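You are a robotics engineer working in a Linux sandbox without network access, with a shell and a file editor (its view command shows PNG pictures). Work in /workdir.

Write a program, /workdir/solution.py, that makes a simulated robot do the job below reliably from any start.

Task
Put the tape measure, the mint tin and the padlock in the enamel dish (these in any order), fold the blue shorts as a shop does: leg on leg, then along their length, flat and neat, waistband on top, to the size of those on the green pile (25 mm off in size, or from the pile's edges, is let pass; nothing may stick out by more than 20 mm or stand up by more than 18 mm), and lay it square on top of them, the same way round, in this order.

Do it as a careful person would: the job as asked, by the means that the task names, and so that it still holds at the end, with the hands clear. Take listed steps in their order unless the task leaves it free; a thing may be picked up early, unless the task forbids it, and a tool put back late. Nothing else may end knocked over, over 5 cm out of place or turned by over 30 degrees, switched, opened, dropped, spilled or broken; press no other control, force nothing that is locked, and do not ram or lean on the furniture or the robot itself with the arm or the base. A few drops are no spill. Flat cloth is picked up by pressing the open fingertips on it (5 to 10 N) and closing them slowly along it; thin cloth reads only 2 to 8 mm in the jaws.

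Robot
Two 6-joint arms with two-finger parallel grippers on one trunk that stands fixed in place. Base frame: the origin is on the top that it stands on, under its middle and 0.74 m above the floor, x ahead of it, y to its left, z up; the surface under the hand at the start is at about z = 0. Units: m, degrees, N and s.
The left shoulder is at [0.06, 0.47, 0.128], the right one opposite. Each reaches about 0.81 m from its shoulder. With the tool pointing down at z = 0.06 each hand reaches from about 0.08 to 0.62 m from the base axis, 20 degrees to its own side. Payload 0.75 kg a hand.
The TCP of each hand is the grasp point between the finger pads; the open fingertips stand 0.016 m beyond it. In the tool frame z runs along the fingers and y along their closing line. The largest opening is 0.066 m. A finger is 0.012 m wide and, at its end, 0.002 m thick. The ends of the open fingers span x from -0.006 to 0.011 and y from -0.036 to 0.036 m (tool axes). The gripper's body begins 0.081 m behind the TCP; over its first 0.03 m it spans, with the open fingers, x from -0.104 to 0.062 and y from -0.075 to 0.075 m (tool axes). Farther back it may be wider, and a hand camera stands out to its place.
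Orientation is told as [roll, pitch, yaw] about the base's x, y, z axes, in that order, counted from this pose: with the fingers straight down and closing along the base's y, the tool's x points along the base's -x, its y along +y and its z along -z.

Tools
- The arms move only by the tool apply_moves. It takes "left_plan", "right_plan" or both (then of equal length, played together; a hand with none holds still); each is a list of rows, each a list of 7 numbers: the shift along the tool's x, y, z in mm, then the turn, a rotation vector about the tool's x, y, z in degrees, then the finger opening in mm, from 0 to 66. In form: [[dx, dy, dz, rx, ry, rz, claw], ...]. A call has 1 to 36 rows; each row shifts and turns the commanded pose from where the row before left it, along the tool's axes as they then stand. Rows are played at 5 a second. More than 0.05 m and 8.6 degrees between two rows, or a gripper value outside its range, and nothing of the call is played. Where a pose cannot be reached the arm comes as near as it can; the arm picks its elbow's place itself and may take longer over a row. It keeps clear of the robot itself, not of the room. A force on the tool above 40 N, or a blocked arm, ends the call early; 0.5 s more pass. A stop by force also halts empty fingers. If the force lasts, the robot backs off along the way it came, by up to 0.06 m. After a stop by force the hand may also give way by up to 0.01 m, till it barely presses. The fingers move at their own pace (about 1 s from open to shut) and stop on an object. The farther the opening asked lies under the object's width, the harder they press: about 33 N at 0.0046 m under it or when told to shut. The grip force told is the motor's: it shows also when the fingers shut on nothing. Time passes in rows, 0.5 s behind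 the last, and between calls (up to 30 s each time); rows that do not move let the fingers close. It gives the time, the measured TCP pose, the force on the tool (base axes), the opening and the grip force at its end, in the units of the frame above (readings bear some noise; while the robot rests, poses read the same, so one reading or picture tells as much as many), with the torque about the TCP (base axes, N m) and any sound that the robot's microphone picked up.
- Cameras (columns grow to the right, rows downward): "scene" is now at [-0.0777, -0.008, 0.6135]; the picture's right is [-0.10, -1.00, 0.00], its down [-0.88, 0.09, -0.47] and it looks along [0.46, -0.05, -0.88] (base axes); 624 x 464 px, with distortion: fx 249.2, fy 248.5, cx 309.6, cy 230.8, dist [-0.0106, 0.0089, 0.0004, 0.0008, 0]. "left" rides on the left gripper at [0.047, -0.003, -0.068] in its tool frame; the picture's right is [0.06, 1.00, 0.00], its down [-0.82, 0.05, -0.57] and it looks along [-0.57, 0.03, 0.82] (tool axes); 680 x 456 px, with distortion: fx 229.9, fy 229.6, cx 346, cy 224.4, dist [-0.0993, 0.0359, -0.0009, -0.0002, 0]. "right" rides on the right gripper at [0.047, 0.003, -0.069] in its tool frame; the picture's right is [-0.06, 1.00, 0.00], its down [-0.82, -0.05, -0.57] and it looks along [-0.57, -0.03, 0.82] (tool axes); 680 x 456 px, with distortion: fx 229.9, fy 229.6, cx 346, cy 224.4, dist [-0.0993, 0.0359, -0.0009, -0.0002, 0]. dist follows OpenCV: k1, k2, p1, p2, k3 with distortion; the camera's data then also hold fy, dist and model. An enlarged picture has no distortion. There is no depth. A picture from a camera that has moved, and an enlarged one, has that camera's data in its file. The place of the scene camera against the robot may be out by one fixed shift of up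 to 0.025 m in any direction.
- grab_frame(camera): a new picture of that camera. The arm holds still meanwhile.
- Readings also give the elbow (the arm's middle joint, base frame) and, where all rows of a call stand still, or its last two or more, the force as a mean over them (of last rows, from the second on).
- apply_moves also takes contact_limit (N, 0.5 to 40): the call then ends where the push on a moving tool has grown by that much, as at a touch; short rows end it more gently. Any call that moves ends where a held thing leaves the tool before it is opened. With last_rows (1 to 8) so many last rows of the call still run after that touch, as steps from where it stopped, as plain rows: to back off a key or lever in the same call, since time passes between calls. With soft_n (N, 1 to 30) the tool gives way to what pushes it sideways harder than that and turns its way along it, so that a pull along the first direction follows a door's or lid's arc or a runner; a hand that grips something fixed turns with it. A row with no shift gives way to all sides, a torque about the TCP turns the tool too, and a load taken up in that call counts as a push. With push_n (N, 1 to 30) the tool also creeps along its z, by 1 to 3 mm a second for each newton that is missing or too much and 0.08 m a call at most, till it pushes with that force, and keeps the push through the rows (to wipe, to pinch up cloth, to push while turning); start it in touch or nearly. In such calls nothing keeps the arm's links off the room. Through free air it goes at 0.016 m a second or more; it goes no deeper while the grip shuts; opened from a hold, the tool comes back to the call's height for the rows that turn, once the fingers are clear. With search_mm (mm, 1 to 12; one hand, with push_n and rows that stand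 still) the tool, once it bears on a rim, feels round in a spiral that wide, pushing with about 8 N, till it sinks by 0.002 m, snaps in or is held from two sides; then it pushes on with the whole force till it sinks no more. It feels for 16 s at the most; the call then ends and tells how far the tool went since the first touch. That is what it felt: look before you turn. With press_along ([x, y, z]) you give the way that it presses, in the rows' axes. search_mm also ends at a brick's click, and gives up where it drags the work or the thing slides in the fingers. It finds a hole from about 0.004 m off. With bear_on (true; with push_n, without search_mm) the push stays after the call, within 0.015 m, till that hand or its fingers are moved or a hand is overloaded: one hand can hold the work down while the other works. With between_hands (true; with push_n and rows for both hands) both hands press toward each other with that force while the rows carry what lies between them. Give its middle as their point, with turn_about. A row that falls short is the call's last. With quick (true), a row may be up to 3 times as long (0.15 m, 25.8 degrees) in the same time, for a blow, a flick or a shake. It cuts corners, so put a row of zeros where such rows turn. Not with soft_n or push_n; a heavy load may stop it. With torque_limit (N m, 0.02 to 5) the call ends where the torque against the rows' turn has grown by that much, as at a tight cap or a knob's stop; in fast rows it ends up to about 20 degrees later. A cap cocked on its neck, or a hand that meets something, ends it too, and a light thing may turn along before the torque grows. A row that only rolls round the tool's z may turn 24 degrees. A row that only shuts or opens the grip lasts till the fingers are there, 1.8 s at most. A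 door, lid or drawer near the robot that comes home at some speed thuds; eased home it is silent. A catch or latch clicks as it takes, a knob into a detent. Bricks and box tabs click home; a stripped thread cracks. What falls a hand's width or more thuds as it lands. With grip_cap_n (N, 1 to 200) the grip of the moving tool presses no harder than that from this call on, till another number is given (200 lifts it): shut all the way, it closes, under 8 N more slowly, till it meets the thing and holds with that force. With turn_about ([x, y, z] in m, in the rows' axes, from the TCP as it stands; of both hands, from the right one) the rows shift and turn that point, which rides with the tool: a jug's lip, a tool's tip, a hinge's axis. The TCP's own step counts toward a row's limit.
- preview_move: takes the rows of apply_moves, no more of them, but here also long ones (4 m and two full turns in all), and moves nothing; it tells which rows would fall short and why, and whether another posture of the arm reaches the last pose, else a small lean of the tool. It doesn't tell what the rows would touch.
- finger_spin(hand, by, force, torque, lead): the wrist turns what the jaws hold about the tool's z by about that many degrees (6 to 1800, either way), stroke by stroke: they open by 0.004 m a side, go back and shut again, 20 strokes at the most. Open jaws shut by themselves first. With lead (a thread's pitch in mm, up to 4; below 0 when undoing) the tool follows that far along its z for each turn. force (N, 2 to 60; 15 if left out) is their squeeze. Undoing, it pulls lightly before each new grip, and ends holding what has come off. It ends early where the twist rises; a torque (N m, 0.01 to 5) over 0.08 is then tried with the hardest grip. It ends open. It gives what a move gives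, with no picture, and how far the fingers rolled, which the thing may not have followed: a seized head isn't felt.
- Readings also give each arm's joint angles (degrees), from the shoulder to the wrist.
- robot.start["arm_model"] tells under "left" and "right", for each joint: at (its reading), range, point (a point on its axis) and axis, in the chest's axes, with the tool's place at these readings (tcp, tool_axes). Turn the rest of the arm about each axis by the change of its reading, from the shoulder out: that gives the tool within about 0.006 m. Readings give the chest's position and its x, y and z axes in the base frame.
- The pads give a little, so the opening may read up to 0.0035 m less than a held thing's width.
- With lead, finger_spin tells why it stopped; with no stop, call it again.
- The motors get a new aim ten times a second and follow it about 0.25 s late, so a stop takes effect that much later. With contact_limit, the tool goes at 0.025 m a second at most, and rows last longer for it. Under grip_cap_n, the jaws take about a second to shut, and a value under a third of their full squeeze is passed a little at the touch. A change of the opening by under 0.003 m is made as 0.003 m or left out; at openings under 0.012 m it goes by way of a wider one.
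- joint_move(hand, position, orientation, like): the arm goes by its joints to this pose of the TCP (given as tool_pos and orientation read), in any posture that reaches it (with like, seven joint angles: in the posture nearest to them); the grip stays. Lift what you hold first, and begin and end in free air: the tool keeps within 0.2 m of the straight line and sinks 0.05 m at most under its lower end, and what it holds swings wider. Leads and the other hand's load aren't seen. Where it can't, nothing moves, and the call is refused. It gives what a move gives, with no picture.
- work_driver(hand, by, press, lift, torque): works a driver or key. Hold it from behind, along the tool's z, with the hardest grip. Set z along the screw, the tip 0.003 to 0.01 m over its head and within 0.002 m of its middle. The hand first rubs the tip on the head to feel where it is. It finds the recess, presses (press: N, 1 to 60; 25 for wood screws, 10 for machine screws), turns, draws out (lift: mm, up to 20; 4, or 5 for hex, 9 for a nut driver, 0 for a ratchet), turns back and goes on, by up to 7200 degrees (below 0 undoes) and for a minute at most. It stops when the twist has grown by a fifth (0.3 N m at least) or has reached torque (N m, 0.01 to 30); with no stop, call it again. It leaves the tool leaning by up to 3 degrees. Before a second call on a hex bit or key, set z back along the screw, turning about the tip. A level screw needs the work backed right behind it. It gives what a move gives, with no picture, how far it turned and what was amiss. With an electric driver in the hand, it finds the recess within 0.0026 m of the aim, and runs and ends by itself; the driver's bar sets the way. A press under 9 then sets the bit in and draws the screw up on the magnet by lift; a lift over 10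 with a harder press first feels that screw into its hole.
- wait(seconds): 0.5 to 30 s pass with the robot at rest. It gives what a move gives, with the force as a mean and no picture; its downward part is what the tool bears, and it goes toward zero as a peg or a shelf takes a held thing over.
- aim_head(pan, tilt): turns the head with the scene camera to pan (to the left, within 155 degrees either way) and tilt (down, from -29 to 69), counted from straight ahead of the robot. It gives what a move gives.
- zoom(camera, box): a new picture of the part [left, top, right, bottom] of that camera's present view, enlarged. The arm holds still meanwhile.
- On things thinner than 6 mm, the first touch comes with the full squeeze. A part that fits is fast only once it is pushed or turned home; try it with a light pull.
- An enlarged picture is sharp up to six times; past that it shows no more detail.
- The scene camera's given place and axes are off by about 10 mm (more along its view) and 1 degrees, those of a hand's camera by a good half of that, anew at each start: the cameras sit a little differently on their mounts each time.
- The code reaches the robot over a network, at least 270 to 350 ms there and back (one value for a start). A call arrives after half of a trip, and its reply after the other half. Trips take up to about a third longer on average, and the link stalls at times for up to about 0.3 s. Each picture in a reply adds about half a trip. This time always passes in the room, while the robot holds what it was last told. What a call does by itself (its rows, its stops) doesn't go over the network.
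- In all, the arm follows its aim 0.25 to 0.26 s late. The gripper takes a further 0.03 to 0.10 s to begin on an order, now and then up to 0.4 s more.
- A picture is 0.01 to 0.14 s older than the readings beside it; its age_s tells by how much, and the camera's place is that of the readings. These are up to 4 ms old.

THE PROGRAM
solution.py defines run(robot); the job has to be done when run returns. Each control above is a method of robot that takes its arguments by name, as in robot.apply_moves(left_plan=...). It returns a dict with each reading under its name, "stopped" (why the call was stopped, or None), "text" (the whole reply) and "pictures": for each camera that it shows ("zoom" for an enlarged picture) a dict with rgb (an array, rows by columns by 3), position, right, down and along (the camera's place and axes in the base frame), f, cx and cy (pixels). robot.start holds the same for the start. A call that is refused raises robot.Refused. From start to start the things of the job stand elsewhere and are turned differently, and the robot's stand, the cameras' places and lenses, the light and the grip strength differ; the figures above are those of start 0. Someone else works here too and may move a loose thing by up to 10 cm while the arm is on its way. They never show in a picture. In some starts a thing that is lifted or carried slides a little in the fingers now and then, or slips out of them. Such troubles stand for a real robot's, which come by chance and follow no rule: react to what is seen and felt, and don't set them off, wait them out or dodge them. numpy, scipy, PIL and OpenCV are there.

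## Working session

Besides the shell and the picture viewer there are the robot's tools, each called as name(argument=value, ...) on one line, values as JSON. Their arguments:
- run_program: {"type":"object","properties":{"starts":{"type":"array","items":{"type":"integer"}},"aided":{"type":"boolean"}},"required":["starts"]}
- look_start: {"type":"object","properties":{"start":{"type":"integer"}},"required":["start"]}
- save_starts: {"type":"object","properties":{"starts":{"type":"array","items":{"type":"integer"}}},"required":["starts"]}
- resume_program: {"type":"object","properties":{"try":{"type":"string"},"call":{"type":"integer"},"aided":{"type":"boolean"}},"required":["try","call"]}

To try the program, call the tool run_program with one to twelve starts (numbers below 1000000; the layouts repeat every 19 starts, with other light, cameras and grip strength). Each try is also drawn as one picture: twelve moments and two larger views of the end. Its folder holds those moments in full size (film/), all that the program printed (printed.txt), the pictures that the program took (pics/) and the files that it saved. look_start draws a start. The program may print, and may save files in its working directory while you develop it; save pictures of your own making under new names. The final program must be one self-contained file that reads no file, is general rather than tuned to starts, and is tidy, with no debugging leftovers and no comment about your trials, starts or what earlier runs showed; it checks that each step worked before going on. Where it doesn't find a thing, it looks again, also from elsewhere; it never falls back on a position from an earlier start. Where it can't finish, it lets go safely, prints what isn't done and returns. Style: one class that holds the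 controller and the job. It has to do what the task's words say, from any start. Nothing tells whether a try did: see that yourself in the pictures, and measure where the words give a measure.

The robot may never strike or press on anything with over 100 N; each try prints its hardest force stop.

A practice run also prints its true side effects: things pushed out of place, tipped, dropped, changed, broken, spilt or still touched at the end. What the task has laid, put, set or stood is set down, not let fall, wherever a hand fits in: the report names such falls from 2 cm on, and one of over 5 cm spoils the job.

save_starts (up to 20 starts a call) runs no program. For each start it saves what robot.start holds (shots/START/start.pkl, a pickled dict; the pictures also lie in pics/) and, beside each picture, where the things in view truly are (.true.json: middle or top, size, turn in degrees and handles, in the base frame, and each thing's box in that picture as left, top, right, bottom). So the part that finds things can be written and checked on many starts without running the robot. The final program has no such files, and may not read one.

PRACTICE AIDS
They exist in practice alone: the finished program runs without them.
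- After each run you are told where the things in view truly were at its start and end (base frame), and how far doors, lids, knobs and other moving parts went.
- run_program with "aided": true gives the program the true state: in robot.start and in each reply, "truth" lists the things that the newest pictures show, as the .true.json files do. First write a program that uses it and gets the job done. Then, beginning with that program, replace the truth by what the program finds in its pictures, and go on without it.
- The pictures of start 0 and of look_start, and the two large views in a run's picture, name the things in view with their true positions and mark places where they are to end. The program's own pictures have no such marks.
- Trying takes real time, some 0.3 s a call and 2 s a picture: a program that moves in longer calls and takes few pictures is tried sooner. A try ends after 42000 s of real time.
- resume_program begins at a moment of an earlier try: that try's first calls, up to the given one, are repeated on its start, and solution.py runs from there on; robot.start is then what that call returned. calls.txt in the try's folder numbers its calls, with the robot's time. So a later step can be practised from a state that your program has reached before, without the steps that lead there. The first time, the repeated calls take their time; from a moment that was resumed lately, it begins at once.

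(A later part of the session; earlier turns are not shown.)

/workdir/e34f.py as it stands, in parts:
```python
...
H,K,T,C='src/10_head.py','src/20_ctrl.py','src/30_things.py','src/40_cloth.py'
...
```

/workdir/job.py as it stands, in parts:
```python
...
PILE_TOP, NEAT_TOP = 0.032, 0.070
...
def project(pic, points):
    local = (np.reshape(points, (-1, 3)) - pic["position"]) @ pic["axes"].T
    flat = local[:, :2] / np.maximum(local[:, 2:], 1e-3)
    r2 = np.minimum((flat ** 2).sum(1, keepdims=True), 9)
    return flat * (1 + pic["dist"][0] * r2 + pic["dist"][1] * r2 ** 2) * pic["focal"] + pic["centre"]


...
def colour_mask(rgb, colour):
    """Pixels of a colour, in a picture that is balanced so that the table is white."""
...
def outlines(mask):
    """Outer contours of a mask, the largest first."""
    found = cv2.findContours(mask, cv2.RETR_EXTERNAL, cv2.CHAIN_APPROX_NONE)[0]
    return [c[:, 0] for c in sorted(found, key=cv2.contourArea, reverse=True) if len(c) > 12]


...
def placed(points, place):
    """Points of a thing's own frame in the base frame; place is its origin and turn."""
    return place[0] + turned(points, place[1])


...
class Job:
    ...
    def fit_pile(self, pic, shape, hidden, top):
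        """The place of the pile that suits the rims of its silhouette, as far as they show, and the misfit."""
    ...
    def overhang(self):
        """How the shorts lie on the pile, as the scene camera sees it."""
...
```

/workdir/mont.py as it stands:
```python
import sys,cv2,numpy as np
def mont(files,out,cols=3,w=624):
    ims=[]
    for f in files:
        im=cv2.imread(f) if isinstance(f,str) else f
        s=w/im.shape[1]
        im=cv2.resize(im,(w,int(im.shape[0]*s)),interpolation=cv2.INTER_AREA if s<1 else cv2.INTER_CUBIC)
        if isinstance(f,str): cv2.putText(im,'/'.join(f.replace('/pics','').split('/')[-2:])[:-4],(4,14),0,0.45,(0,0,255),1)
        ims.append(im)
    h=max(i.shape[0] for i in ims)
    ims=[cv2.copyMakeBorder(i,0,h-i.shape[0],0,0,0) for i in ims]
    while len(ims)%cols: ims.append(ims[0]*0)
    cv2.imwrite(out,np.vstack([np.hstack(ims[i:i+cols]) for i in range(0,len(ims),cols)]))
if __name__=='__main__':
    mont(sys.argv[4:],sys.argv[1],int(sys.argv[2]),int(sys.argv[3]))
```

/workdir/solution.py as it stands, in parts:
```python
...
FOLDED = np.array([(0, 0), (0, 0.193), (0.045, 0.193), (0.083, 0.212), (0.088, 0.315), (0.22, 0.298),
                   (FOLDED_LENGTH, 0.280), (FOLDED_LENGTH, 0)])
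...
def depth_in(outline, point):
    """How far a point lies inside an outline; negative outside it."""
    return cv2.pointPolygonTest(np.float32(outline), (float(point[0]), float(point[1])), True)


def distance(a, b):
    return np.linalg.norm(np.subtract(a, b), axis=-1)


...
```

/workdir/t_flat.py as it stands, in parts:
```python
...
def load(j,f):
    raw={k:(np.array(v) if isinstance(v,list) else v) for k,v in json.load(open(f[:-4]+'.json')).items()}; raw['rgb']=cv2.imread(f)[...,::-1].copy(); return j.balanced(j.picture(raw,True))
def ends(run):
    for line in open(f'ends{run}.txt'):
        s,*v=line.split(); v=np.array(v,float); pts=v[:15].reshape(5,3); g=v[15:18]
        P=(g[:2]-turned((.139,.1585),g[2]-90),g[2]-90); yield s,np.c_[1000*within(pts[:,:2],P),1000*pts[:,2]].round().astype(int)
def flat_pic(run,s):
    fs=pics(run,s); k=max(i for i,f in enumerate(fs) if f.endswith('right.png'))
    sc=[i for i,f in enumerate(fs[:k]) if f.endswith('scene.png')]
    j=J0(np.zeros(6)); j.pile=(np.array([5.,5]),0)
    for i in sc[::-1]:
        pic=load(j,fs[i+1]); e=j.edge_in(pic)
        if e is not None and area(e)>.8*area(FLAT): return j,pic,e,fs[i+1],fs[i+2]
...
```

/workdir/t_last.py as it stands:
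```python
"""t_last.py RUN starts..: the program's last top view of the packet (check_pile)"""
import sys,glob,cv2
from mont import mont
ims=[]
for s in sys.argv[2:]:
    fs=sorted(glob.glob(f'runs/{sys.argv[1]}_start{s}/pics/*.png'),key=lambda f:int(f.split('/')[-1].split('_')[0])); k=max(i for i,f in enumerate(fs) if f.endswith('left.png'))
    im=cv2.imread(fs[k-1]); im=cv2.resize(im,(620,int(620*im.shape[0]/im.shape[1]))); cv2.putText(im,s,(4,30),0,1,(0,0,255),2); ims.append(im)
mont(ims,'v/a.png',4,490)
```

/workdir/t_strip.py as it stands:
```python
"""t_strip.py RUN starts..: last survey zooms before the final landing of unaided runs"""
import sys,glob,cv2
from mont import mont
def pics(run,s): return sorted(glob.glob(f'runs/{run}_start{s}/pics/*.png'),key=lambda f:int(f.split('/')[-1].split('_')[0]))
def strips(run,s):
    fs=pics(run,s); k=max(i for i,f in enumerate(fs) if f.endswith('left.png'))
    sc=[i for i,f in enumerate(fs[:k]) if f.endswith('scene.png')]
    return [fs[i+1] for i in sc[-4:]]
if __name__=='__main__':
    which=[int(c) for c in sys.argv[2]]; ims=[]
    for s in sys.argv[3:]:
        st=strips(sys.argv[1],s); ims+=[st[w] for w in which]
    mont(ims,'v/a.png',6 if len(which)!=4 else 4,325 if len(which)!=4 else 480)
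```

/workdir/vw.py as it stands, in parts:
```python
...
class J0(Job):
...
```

```bash
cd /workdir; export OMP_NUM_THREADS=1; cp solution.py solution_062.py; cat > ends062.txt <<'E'
247 .329 .632 .048 .33 .646 .035 .276 .493 .037 .337 .459 .034 .318 .326 .048 .408 .501 108
248 .277 .602 .033 .282 .618 .038 .218 .447 .033 .233 .439 .052 .274 .267 .044 .356 .464 106
249 .293 .574 .033 .241 .582 .043 .214 .471 .033 .221 .479 .063 .246 .3 .047 .345 .457 106
250 .286 .639 .034 .319 .687 .043 .211 .548 .03 .204 .544 .062 .219 .384 .056 .345 .535 92
251 .383 .689 .033 .373 .709 .03 .306 .634 .044 .29 .604 .05 .25 .456 .034 .403 .553 77
252 .282 .751 .031 .303 .76 .05 .212 .62 .045 .232 .651 .039 .225 .463 .054 .345 .606 92
253 .385 .632 .034 .36 .605 .035 .257 .498 .067 .266 .477 .046 .266 .328 .056 .382 .486 94
254 .289 .525 .033 .28 .531 .057 .219 .393 .045 .23 .406 .06 .232 .221 .048 .349 .384 96
255 .36 .722 .032 .345 .705 .05 .262 .62 .04 .259 .625 .053 .207 .449 .048 .378 .558 78
256 .338 .73 .033 .344 .755 .047 .246 .626 .041 .265 .64 .06 .22 .463 .05 .37 .587 82
257 .381 .57 .034 .38 .591 .04 .264 .489 .038 .277 .504 .061 .199 .34 .053 .378 .438 72
258 .333 .653 .033 .304 .642 .042 .231 .509 .048 .235 .532 .049 .23 .35 .041 .361 .509 93
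E
python3 t_un.py 062; cp v/a.png v/side062.png; python3 t_last.py 062 $(seq 247 258); cp v/a.png v/top062.png; python3 - <<'E'
from t_flat import *
H={247:(.416,.495,107),248:(.35,.453,108),249:(.366,.449,101),250:(.343,.54,102),251:(.396,.553,77),252:(.335,.604,98),253:(.372,.485,97),254:(.347,.385,97),255:(.354,.567,84),256:(.361,.594,88),257:(.362,.445,70),258:(.355,.506,93)}
G={int(l.split()[0]):np.array(l.split()[-3:],float) for l in open('ends062.txt')}
for s,o in ends('062'):
    g,h=G[int(s)],H[int(s)]
    print(s,'beyond outline mm',[round(-1000*depth_in(FOLDED,p/1000)) for p in o[:,:2]],'hems apart',round(distance(o[0,:2],o[1,:2])),'waist apart',round(distance(o[2,:2],o[3,:2])),'| pile moved',round(1000*distance(g[:2],h[:2])),'turned',g[2]-h[2])
E
python3 t_flat.py 062; cp v/a.png v/flat062.png
```

```text
247 hems [[104, 308], [110, 321]] waist [[11, 192], [58, 140]] neck [-1, 20] z [48, 35, 37, 34, 48] side view ~0.0536 u 0.16
248 hems [[101, 313], [110, 327]] waist [[2, 180], [14, 168]] neck [6, -8] z [33, 38, 33, 52, 44] side view ~0.0559 u 0.16
249 hems [[121, 285], [73, 307]] waist [[17, 208], [26, 214]] neck [1, 35] z [33, 43, 33, 63, 47] side view ~0.0601 u 0.21
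250 hems [[84, 264], [118, 311]] waist [[6, 176], [-2, 172]] neck [8, 12] z [34, 43, 30, 62, 56] side view ~0.0583 u 0.03
251 hems [[89, 287], [75, 304]] waist [[26, 216], [17, 183]] neck [12, 30] z [33, 30, 44, 50, 34] side view ~0.0547 u 0.21
252 hems [[81, 306], [102, 314]] waist [[7, 177], [28, 207]] neck [14, 20] z [31, 50, 45, 39, 54] side view ~0.0564 u 0.11
253 hems [[152, 304], [125, 279]] waist [[15, 179], [23, 158]] neck [12, 9] z [34, 35, 67, 46, 56] side view ~0.0600 u 0.15
254 hems [[94, 305], [86, 312]] waist [[11, 181], [23, 193]] neck [6, 9] z [33, 57, 45, 60, 48] side view ~0.0570 u 0.09
255 hems [[87, 315], [76, 295]] waist [[13, 195], [9, 199]] neck [-6, 16] z [32, 50, 40, 53, 48] side view ~0.0541 u 0.18
256 hems [[87, 296], [90, 321]] waist [[11, 180], [28, 196]] neck [8, 15] z [33, 47, 41, 60, 50] side view ~0.0582 u 0.14
257 hems [[101, 285], [94, 305]] waist [[15, 172], [23, 190]] neck [-1, 10] z [34, 40, 38, 61, 53] side view ~0.0605 u 0.22
258 hems [[119, 304], [89, 294]] waist [[9, 165], [14, 188]] neck [0, 7] z [33, 42, 48, 49, 41] side view ~0.0565 u 0.10
247 beyond outline mm [-5, 9, -1, -55, 1] hems apart 14 waist apart 70 | pile moved 10 turned 1.0
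248 beyond outline mm [0, 15, -2, -14, 8] hems apart 17 waist apart 17 | pile moved 13 turned -2.0
249 beyond outline mm [-26, 15, 15, 21, -1] hems apart 53 waist apart 11 | pile moved 22 turned 5.0
250 beyond outline mm [2, 0, -6, 2, -8] hems apart 58 waist apart 9 | pile moved 5 turned -10.0
251 beyond outline mm [-2, 12, 23, -10, -12] hems apart 22 waist apart 34 | pile moved 7 turned 0.0
252 beyond outline mm [7, 1, -7, 14, -14] hems apart 22 waist apart 37 | pile moved 10 turned -6.0
253 beyond outline mm [-3, -31, -14, -23, -9] hems apart 37 waist apart 22 | pile moved 10 turned -3.0
254 beyond outline mm [-6, 2, -11, 0, -6] hems apart 11 waist apart 17 | pile moved 2 turned -1.0
255 beyond outline mm [1, 11, 2, 6, 6] hems apart 23 waist apart 6 | pile moved 26 turned -6.0
256 beyond outline mm [0, 6, -11, 3, -8] hems apart 25 waist apart 23 | pile moved 11 turned -6.0
257 beyond outline mm [-14, -6, -15, -3, 1] hems apart 21 waist apart 20 | pile moved 17 turned 2.0
258 beyond outline mm [-7, -2, -9, -5, 0] hems apart 32 waist apart 24 | pile moved 7 turned 0.0Traceback (most recent call last):
  File "/workdir/t_flat.py", line 27, in <module>
    front=j.front_sign(e,place)
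  File "/workdir/job.py", line 959, in front_sign
    return np.nan if sign <= self.front_mark and np.median(np.ptp(below_band, axis=0)) > 0.38 else sign
                             ^^^^^^^^^^^^^^^
AttributeError: 'J0' object has no attribute 'front_mark'
```

View /workdir/v/top062.png

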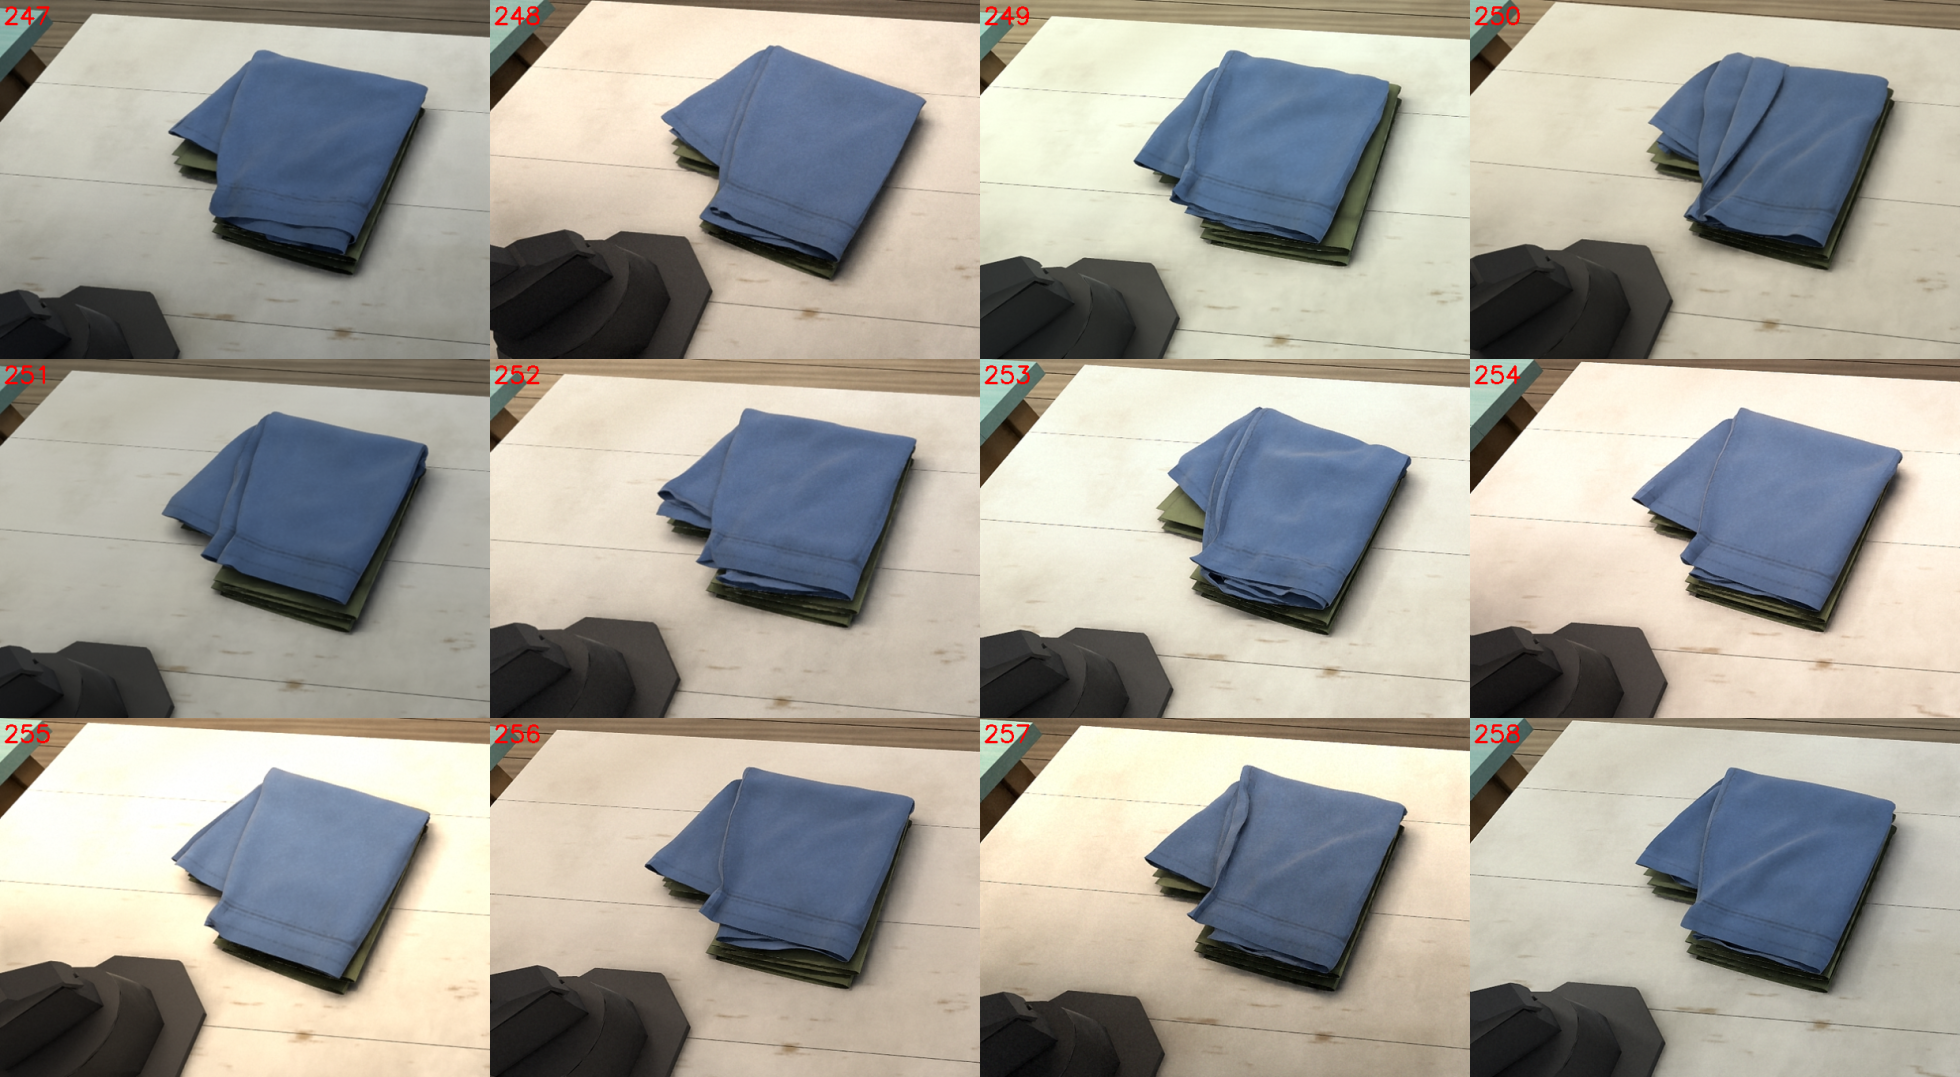

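View /workdir/v/side062.png

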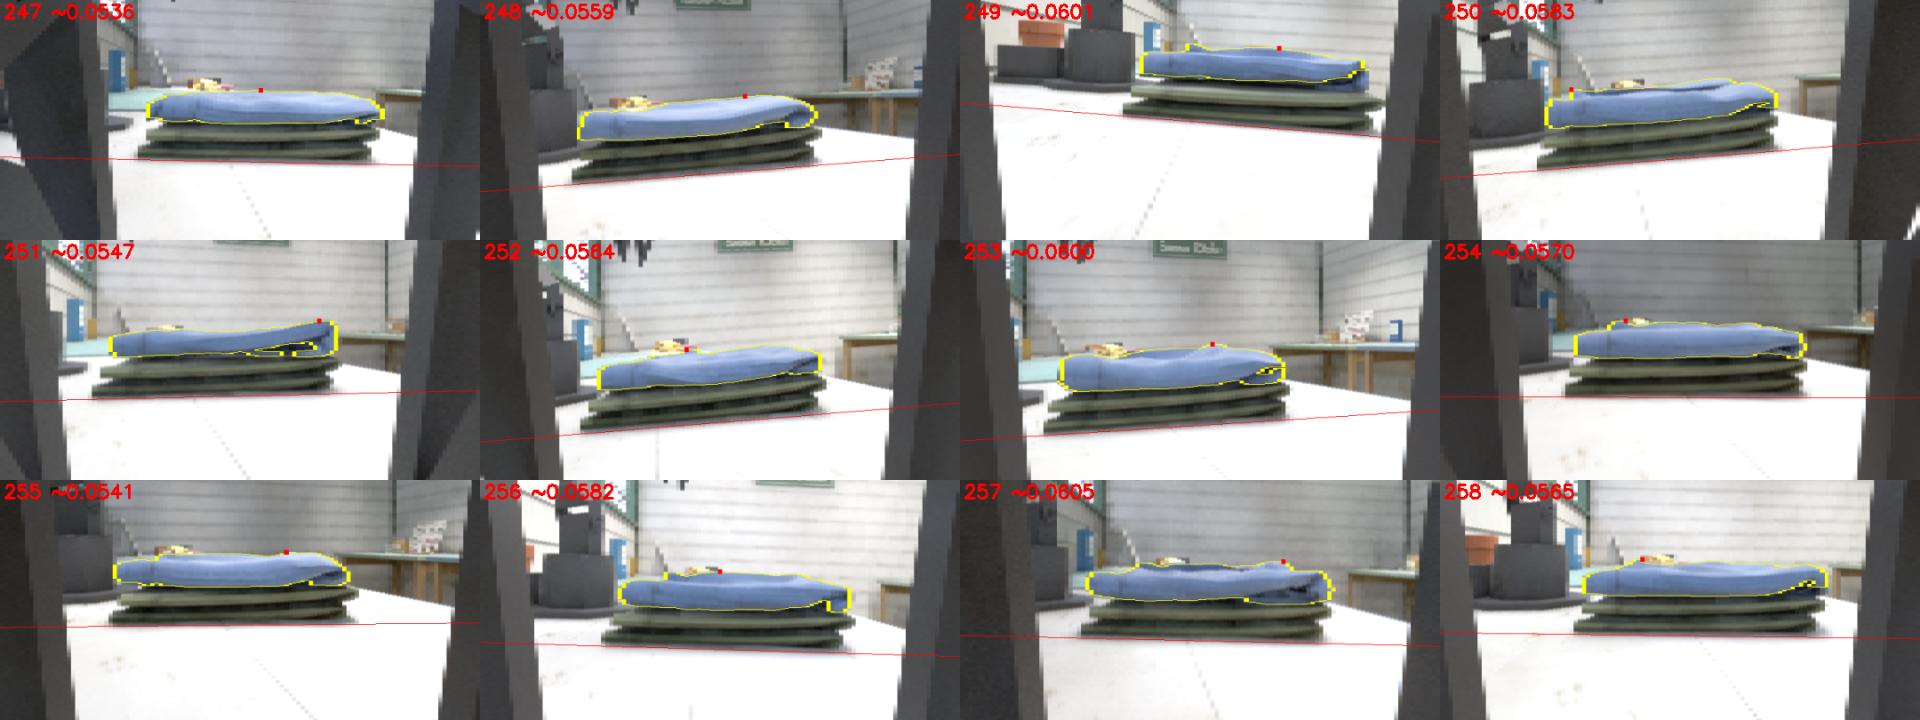

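```bash
cd /workdir; export OMP_NUM_THREADS=1
for r in 062 059 052; do for d in runs/${r}_*; do echo -n "$(tail -1 $d/calls.txt | cut -d' ' -f2)s:$(( ($(stat -c %Y $d/calls.txt)-$(stat -c %Y $(ls $d/pics/*.png | head -1)))/60 ))m@$(date -d @$(stat -c %Y $d/calls.txt) +%H:%M) "; done; echo; done
cat > t_flap.py <<'E'
"""flap and hem measures in the program's overhang picture after smoothing"""
import sys
from t_flat import *
R=[]
for run in sys.argv[1:]:
  for s,o in ends(run):
    fs=pics(run,s); k=max(i for i,f in enumerate(fs) if f.endswith('right.png'))
    f=fs[k-1] if run=='045' else fs[k-3]
    j=J0(np.zeros(6)); pic=load(j,f); j.far_edge=.75; j.pile=(np.array([.2,.2]),-10)
    mask=colour_mask(pic['rgb'],'olive')|colour_mask(pic['rgb'],'blue'); sh=outlines(cv2.morphologyEx(mask,cv2.MORPH_CLOSE,np.ones((7,7))))[0]
    j.pile,mis=j.fit_pile(pic,sh,0*mask,PILE_TOP+.016); j.look=lambda *a:pic; lie=j.overhang()
    grid=placed([[(u,v) for v in np.arange(.05,.0,-1)] for u in (0,)] and [[(u,v*(.16+.3*u)) for v in np.linspace(.3,1,100)] for u in np.arange(.11,.24,.005)],j.pile)
    shade=np.log(cv2.GaussianBlur(pic["raw"]["rgb"].astype(np.float32).mean(2),(0,0),.9)+5)
    px=project(pic,np.insert(grid,2,.056,axis=-1)); t=ndimage.map_coordinates(shade,px.T[::-1],order=1,mode='nearest').reshape(grid.shape[:-1])
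    flap=np.median(np.median(t,1)-t.min(1))
    im=cv2.imread(f)
    for p in px.reshape(*grid.shape)[:,[0,-1]].reshape(-1,2): cv2.circle(im,tuple(p.astype(int).tolist()),2,(0,255,255),-1)
    im=cv2.resize(im,(320,240)); cv2.putText(im,f'{s} flap {flap:.2f} hem {1000*lie.hem:.0f}/{87-o[:2,0].min()}',(2,18),0,.6,(0,0,255),2); R.append((flap,lie.hem,s,87-o[:2,0].min(),im))
print('flap',[(r[2],round(float(r[0]),2)) for r in sorted(R,key=lambda r:-r[0])][:16]); print('hem seen/true',[(r[2],round(1000*r[1]),int(r[3])) for r in sorted(R,key=lambda r:r[1])][:14])
mont([r[4] for r in sorted(R,key=lambda r:-r[0])[:12]]+[r[4] for r in sorted(R,key=lambda r:r[1])[:6]],'v/a.png',6,320)
E
time python3 t_flap.py 045 052 059 062
```

```text
893.8s:0m@00:00 615.9s:0m@00:00 411.7s:0m@00:00 677.4s:0m@00:00 401.4s:0m@00:00 974.4s:0m@00:00 1296.4s:0m@00:00 428.6s:0m@00:00 546.5s:0m@00:00 473.4s:0m@00:00 845.6s:0m@00:00 457.6s:0m@00:00 
374.5s:0m@00:00 479.7s:0m@00:00 701.3s:0m@00:00 544.8s:0m@00:00 1454.3s:0m@00:00 1103.6s:0m@00:00 399.1s:0m@00:00 886.4s:0m@00:00 394.9s:0m@00:00 876.8s:0m@00:00 408.2s:0m@00:00 671.9s:0m@00:00 
436.1s:0m@00:00 354.4s:0m@00:00 397.1s:0m@00:00 1639.0s:0m@00:00 396.4s:0m@00:00 470.1s:0m@00:00 434.6s:0m@00:00 413.2s:0m@00:00 360.9s:0m@00:00 342.6s:0m@00:00 397.3s:0m@00:00 536.3s:0m@00:00 
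flap [('250', 0.89), ('257', 0.66), ('215', 0.16), ('217', 0.13), ('253', 0.12), ('242', 0.11), ('240', 0.1), ('222', 0.1), ('258', 0.1), ('246', 0.1), ('225', 0.1), ('211', 0.09), ('249', 0.08), ('237', 0.08), ('239', 0.08), ('212', 0.07)]
hem seen/true [('253', -23, -38), ('218', -14, -15), ('250', -12, 3), ('246', -11, -22), ('247', -8, -17), ('216', -4, -2), ('257', -3, -7), ('235', -2, -4), ('214', -2, -34), ('248', -2, -14), ('258', -1, -2), ('213', 0, -7), ('243', 1, -1), ('223', 1, 2)]
real	0m3.092s
user	0m2.848s
sys	0m0.122s
```

View /workdir/v/a.png

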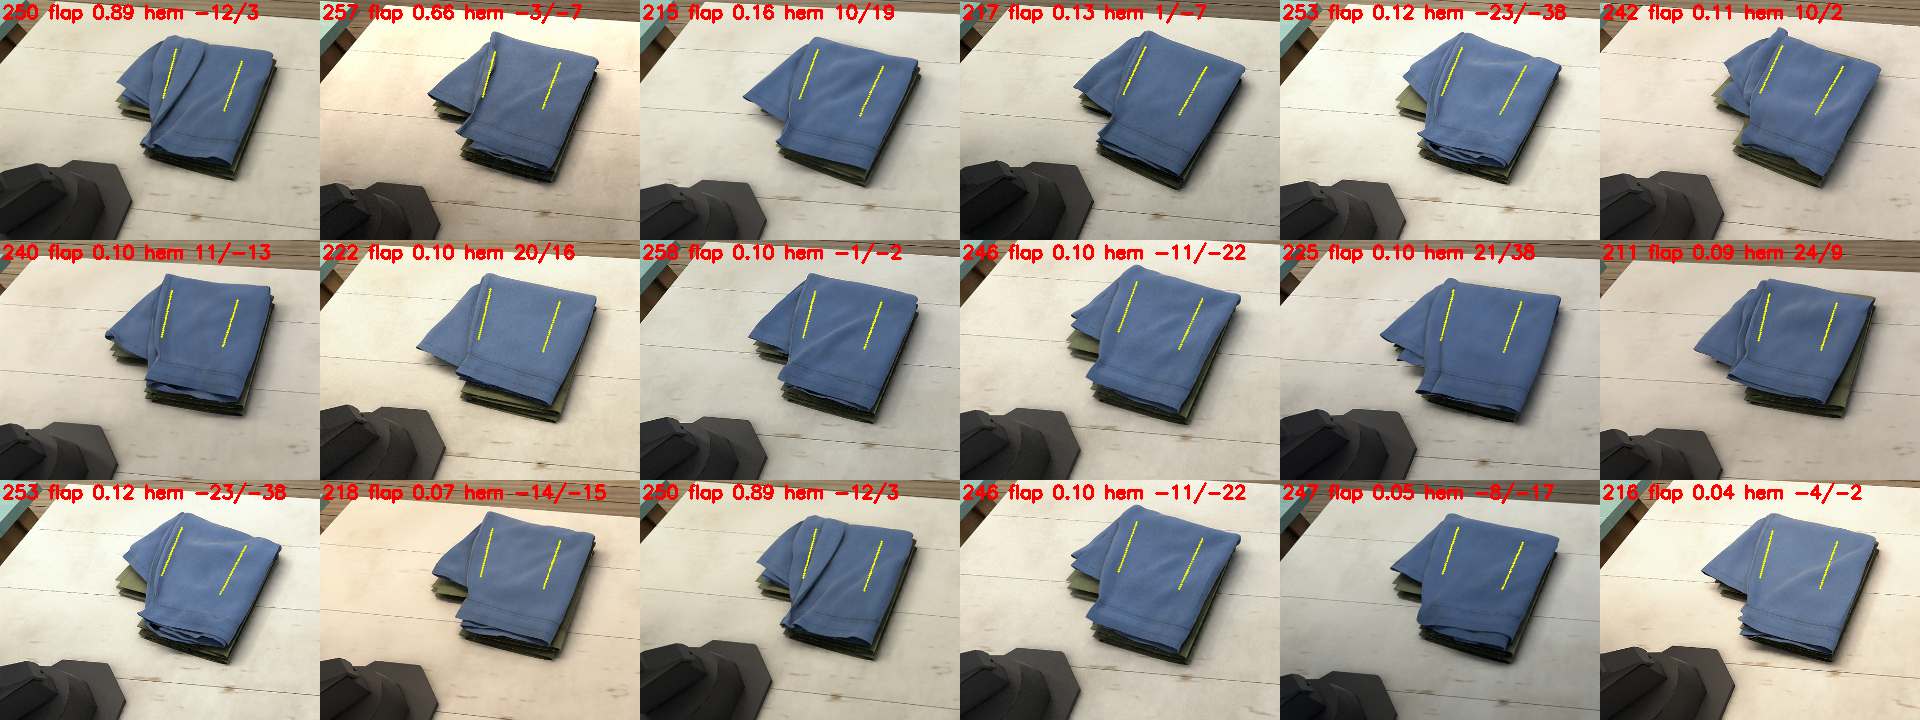

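```bash
cd /workdir; ls; cmp solution.py solution_062.py && echo same; grep -n "def " src/40_cloth.py
```

```text
__pycache__
brief.sh
build.sh
cal1.py
dev.py
e1.py
e34a.py
e34b.py
e34c.py
e34d.py
e34e.py
e34f.py
e35a.py
e36a.py
e41a.py
e44.py
e45.py
e46.py
e47.py
e48.py
e49.py
ed.py
ends045.txt
ends052.txt
ends059.txt
ends062.txt
film.py
job.py
lab1.py
lab10.py
lab11.py
lab12.py
lab13.py
lab14.py
lab15.py
lab2.py
lab3.py
lab4.py
lab5.py
lab6.py
lab7.py
lab8.py
lab9.py
layouts.json
lib0.py
mont.py
pick.py
pics
runs
shots
show.sh
sim
sol007.py
sol011.py
sol012.py
sol015.py
sol033.py
sol034.py
sol035.py
sol036.py
sol039.py
sol041.py
sol044.py
solution.py
solution_045.py
solution_052.py
solution_059.py
solution_062.py
src
src_011
src_015
src_024
src_029
src_032
src_033
src_034
src_035
src_036
src_037
src_039
src_040
src_041
src_044
src_045
src_052
src_059
src_062
start0
t_band.py
t_band2.py
t_corn.py
t_dish.py
t_end.py
t_f1.py
t_f1b.py
t_f2.py
t_face.py
t_face2.py
t_face3.py
t_face4.py
t_face5.py
t_far.py
t_flap.py
t_flat.py
t_fric.py
t_grip.py
t_h.py
t_h2.py
t_h3.py
t_heap.py
t_holds.py
t_home.py
t_k.py
t_last.py
t_meas.py
t_mid.py
t_ol.py
t_p2.py
t_pf.py
t_pinch.py
t_pk.py
t_pl.py
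t_pl2.py
t_pl3.py
t_pl4.py
t_pm.py
t_poly.py
t_push.py
t_rel.py
t_rim.py
t_round.py
t_seq.py
t_sk2.py
t_sk3.py
t_skew.py
t_sky.py
t_slack.py
t_st.py
t_str.py
t_strip.py
t_things.py
t_trip.sh
t_tuck.py
t_un.py
t_up.py
t_w.py
t_wc.py
t_wid.py
t_z.py
v
vw.py
same
3:    def holds(self, hand, least=ONE_LAYER):
6:    def tip(self, hand):
10:    def felt_tip(self, hand):
14:    def floor(self, point):
19:    def past_post(hand, point):
24:    def can_pinch(self, hand, point):
30:    def bend(self, hand, point, axes):
35:    def strain(self, hand, point, axes):
42:    def reaching(self, hand, tip, axes, lean=0):
51:    def level_pinch(self, hand, tip, yaw, pitch=0, roll=0):
61:    def yaw(self, hand):
67:    def lean_apart(tips):
71:    def holding_at(self, stop):
76:    def carry(self, *legs, speed=0.22, **options):
85:    def follow_push(self, hand, way):
91:    def edge_grip(self, hand, point, deep, depth, yaw, least=ONE_LAYER):
97:    def pinch(self, grips, thickness=0.004, pitch=0):
121:    def take(self, grips, edge, **how):
138:    def settle(self, tips, speed=0.08):
143:    def stroke_out(self, tips, ways):
148:    def release(self, tips, ways):
152:    def let_go(self):
168:    def edge_in(self, pic, whole=False):
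182:    def survey(self, whole=False):
195:    def find_pile(self):
202:    def pile_in(self, pic):
218:    def fit_pile(self, pic, shape, hidden, top):
233:    def tones(pic, grid):
239:    def stitching(self, pic, edge, deep):
256:    def stitching_along(self, edge):
269:    def find_waistband(self, edge):
283:    def front_sign(self, edge, place):
300:    def corner_tucked(edge, place):
307:    def abreast(self, x, z, span, lane=SPREAD_LANE):
310:    def span(self):
313:    def stretch(self, *legs):
321:    def hang(self):
339:    def lay_out(self, drop):
348:    def lay_across(self):
357:    def lay_flat(self):
370:    def share_out(self, points):
377:    def end_grips(self, ends):
386:    def corner_grips(self, edge):
392:    def times_held(self, point):
397:    def wide_grips(self, edge, band):
413:    def shake_out(self, edge):
425:    def choose_hold(self, edge, nearly_flat):
441:    def spread(self, edge, nearly_flat, turn_over):
468:    def sides_at(edge, place, along):
476:    def side_points(self, edge, place, along):
480:    def seam_ends(self, edge, yaw, side):
489:    def fold_legs(self, edge, place, ends):
496:        def taut(tips):
500:        def leg(tips, lean=0, pitch=0):
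505:        def raised(spot, out, up, pitch=0):
509:        def short_of(back, up):
524:    def dab(self, tip, yaw, roll, openings, force):
534:    def smooth(self):
543:    def push_pile(self, push):
545:        def behind(part, gap, z):
562:    def trespass(self, place):
567:    def plan_push(self, goal, tolerance):
580:    def slide_pile(self, goal, tolerance):
589:    def side_lane(self):
594:    def folding_pose(self, hand, tip, yaw):
601:    def fold_across(self, edge, place):
616:        def tips(spot, short, z):
619:        def leg(spot, short, z):
642:    def overhang(self):
653:    def left_overhang(self):
665:    def skyline(self, pic):
679:    def stack_height(self):
690:    def lies_square(self, leeway=0.0):
698:    def stack(self):
724:    def advance(self):
750:    def stack_shorts(self):
769:    def check_pile(self):
773:    def run(self):
```

```bash
cd /workdir; cat t_flap.py; cat src/90_run.py
```

```text
"""flap and hem measures in the program's overhang picture after smoothing"""
import sys
from t_flat import *
R=[]
for run in sys.argv[1:]:
  for s,o in ends(run):
    fs=pics(run,s); k=max(i for i,f in enumerate(fs) if f.endswith('right.png'))
    f=fs[k-1] if run=='045' else fs[k-3]
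    j=J0(np.zeros(6)); pic=load(j,f); j.far_edge=.75; j.pile=(np.array([.2,.2]),-10)
    mask=colour_mask(pic['rgb'],'olive')|colour_mask(pic['rgb'],'blue'); sh=outlines(cv2.morphologyEx(mask,cv2.MORPH_CLOSE,np.ones((7,7))))[0]
    j.pile,mis=j.fit_pile(pic,sh,0*mask,PILE_TOP+.016); j.look=lambda *a:pic; lie=j.overhang()
    grid=placed([[(u,v) for v in np.arange(.05,.0,-1)] for u in (0,)] and [[(u,v*(.16+.3*u)) for v in np.linspace(.3,1,100)] for u in np.arange(.11,.24,.005)],j.pile)
    shade=np.log(cv2.GaussianBlur(pic["raw"]["rgb"].astype(np.float32).mean(2),(0,0),.9)+5)
    px=project(pic,np.insert(grid,2,.056,axis=-1)); t=ndimage.map_coordinates(shade,px.T[::-1],order=1,mode='nearest').reshape(grid.shape[:-1])
    flap=np.median(np.median(t,1)-t.min(1))
    im=cv2.imread(f)
    for p in px.reshape(*grid.shape)[:,[0,-1]].reshape(-1,2): cv2.circle(im,tuple(p.astype(int).tolist()),2,(0,255,255),-1)
    im=cv2.resize(im,(320,240)); cv2.putText(im,f'{s} flap {flap:.2f} hem {1000*lie.hem:.0f}/{87-o[:2,0].min()}',(2,18),0,.6,(0,0,255),2); R.append((flap,lie.hem,s,87-o[:2,0].min(),im))
print('flap',[(r[2],round(float(r[0]),2)) for r in sorted(R,key=lambda r:-r[0])][:16]); print('hem seen/true',[(r[2],round(1000*r[1]),int(r[3])) for r in sorted(R,key=lambda r:r[1])][:14])
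mont([r[4] for r in sorted(R,key=lambda r:-r[0])[:12]]+[r[4] for r in sorted(R,key=lambda r:r[1])[:6]],'v/a.png',6,320)

def run(robot):
    Job(robot).run()
```

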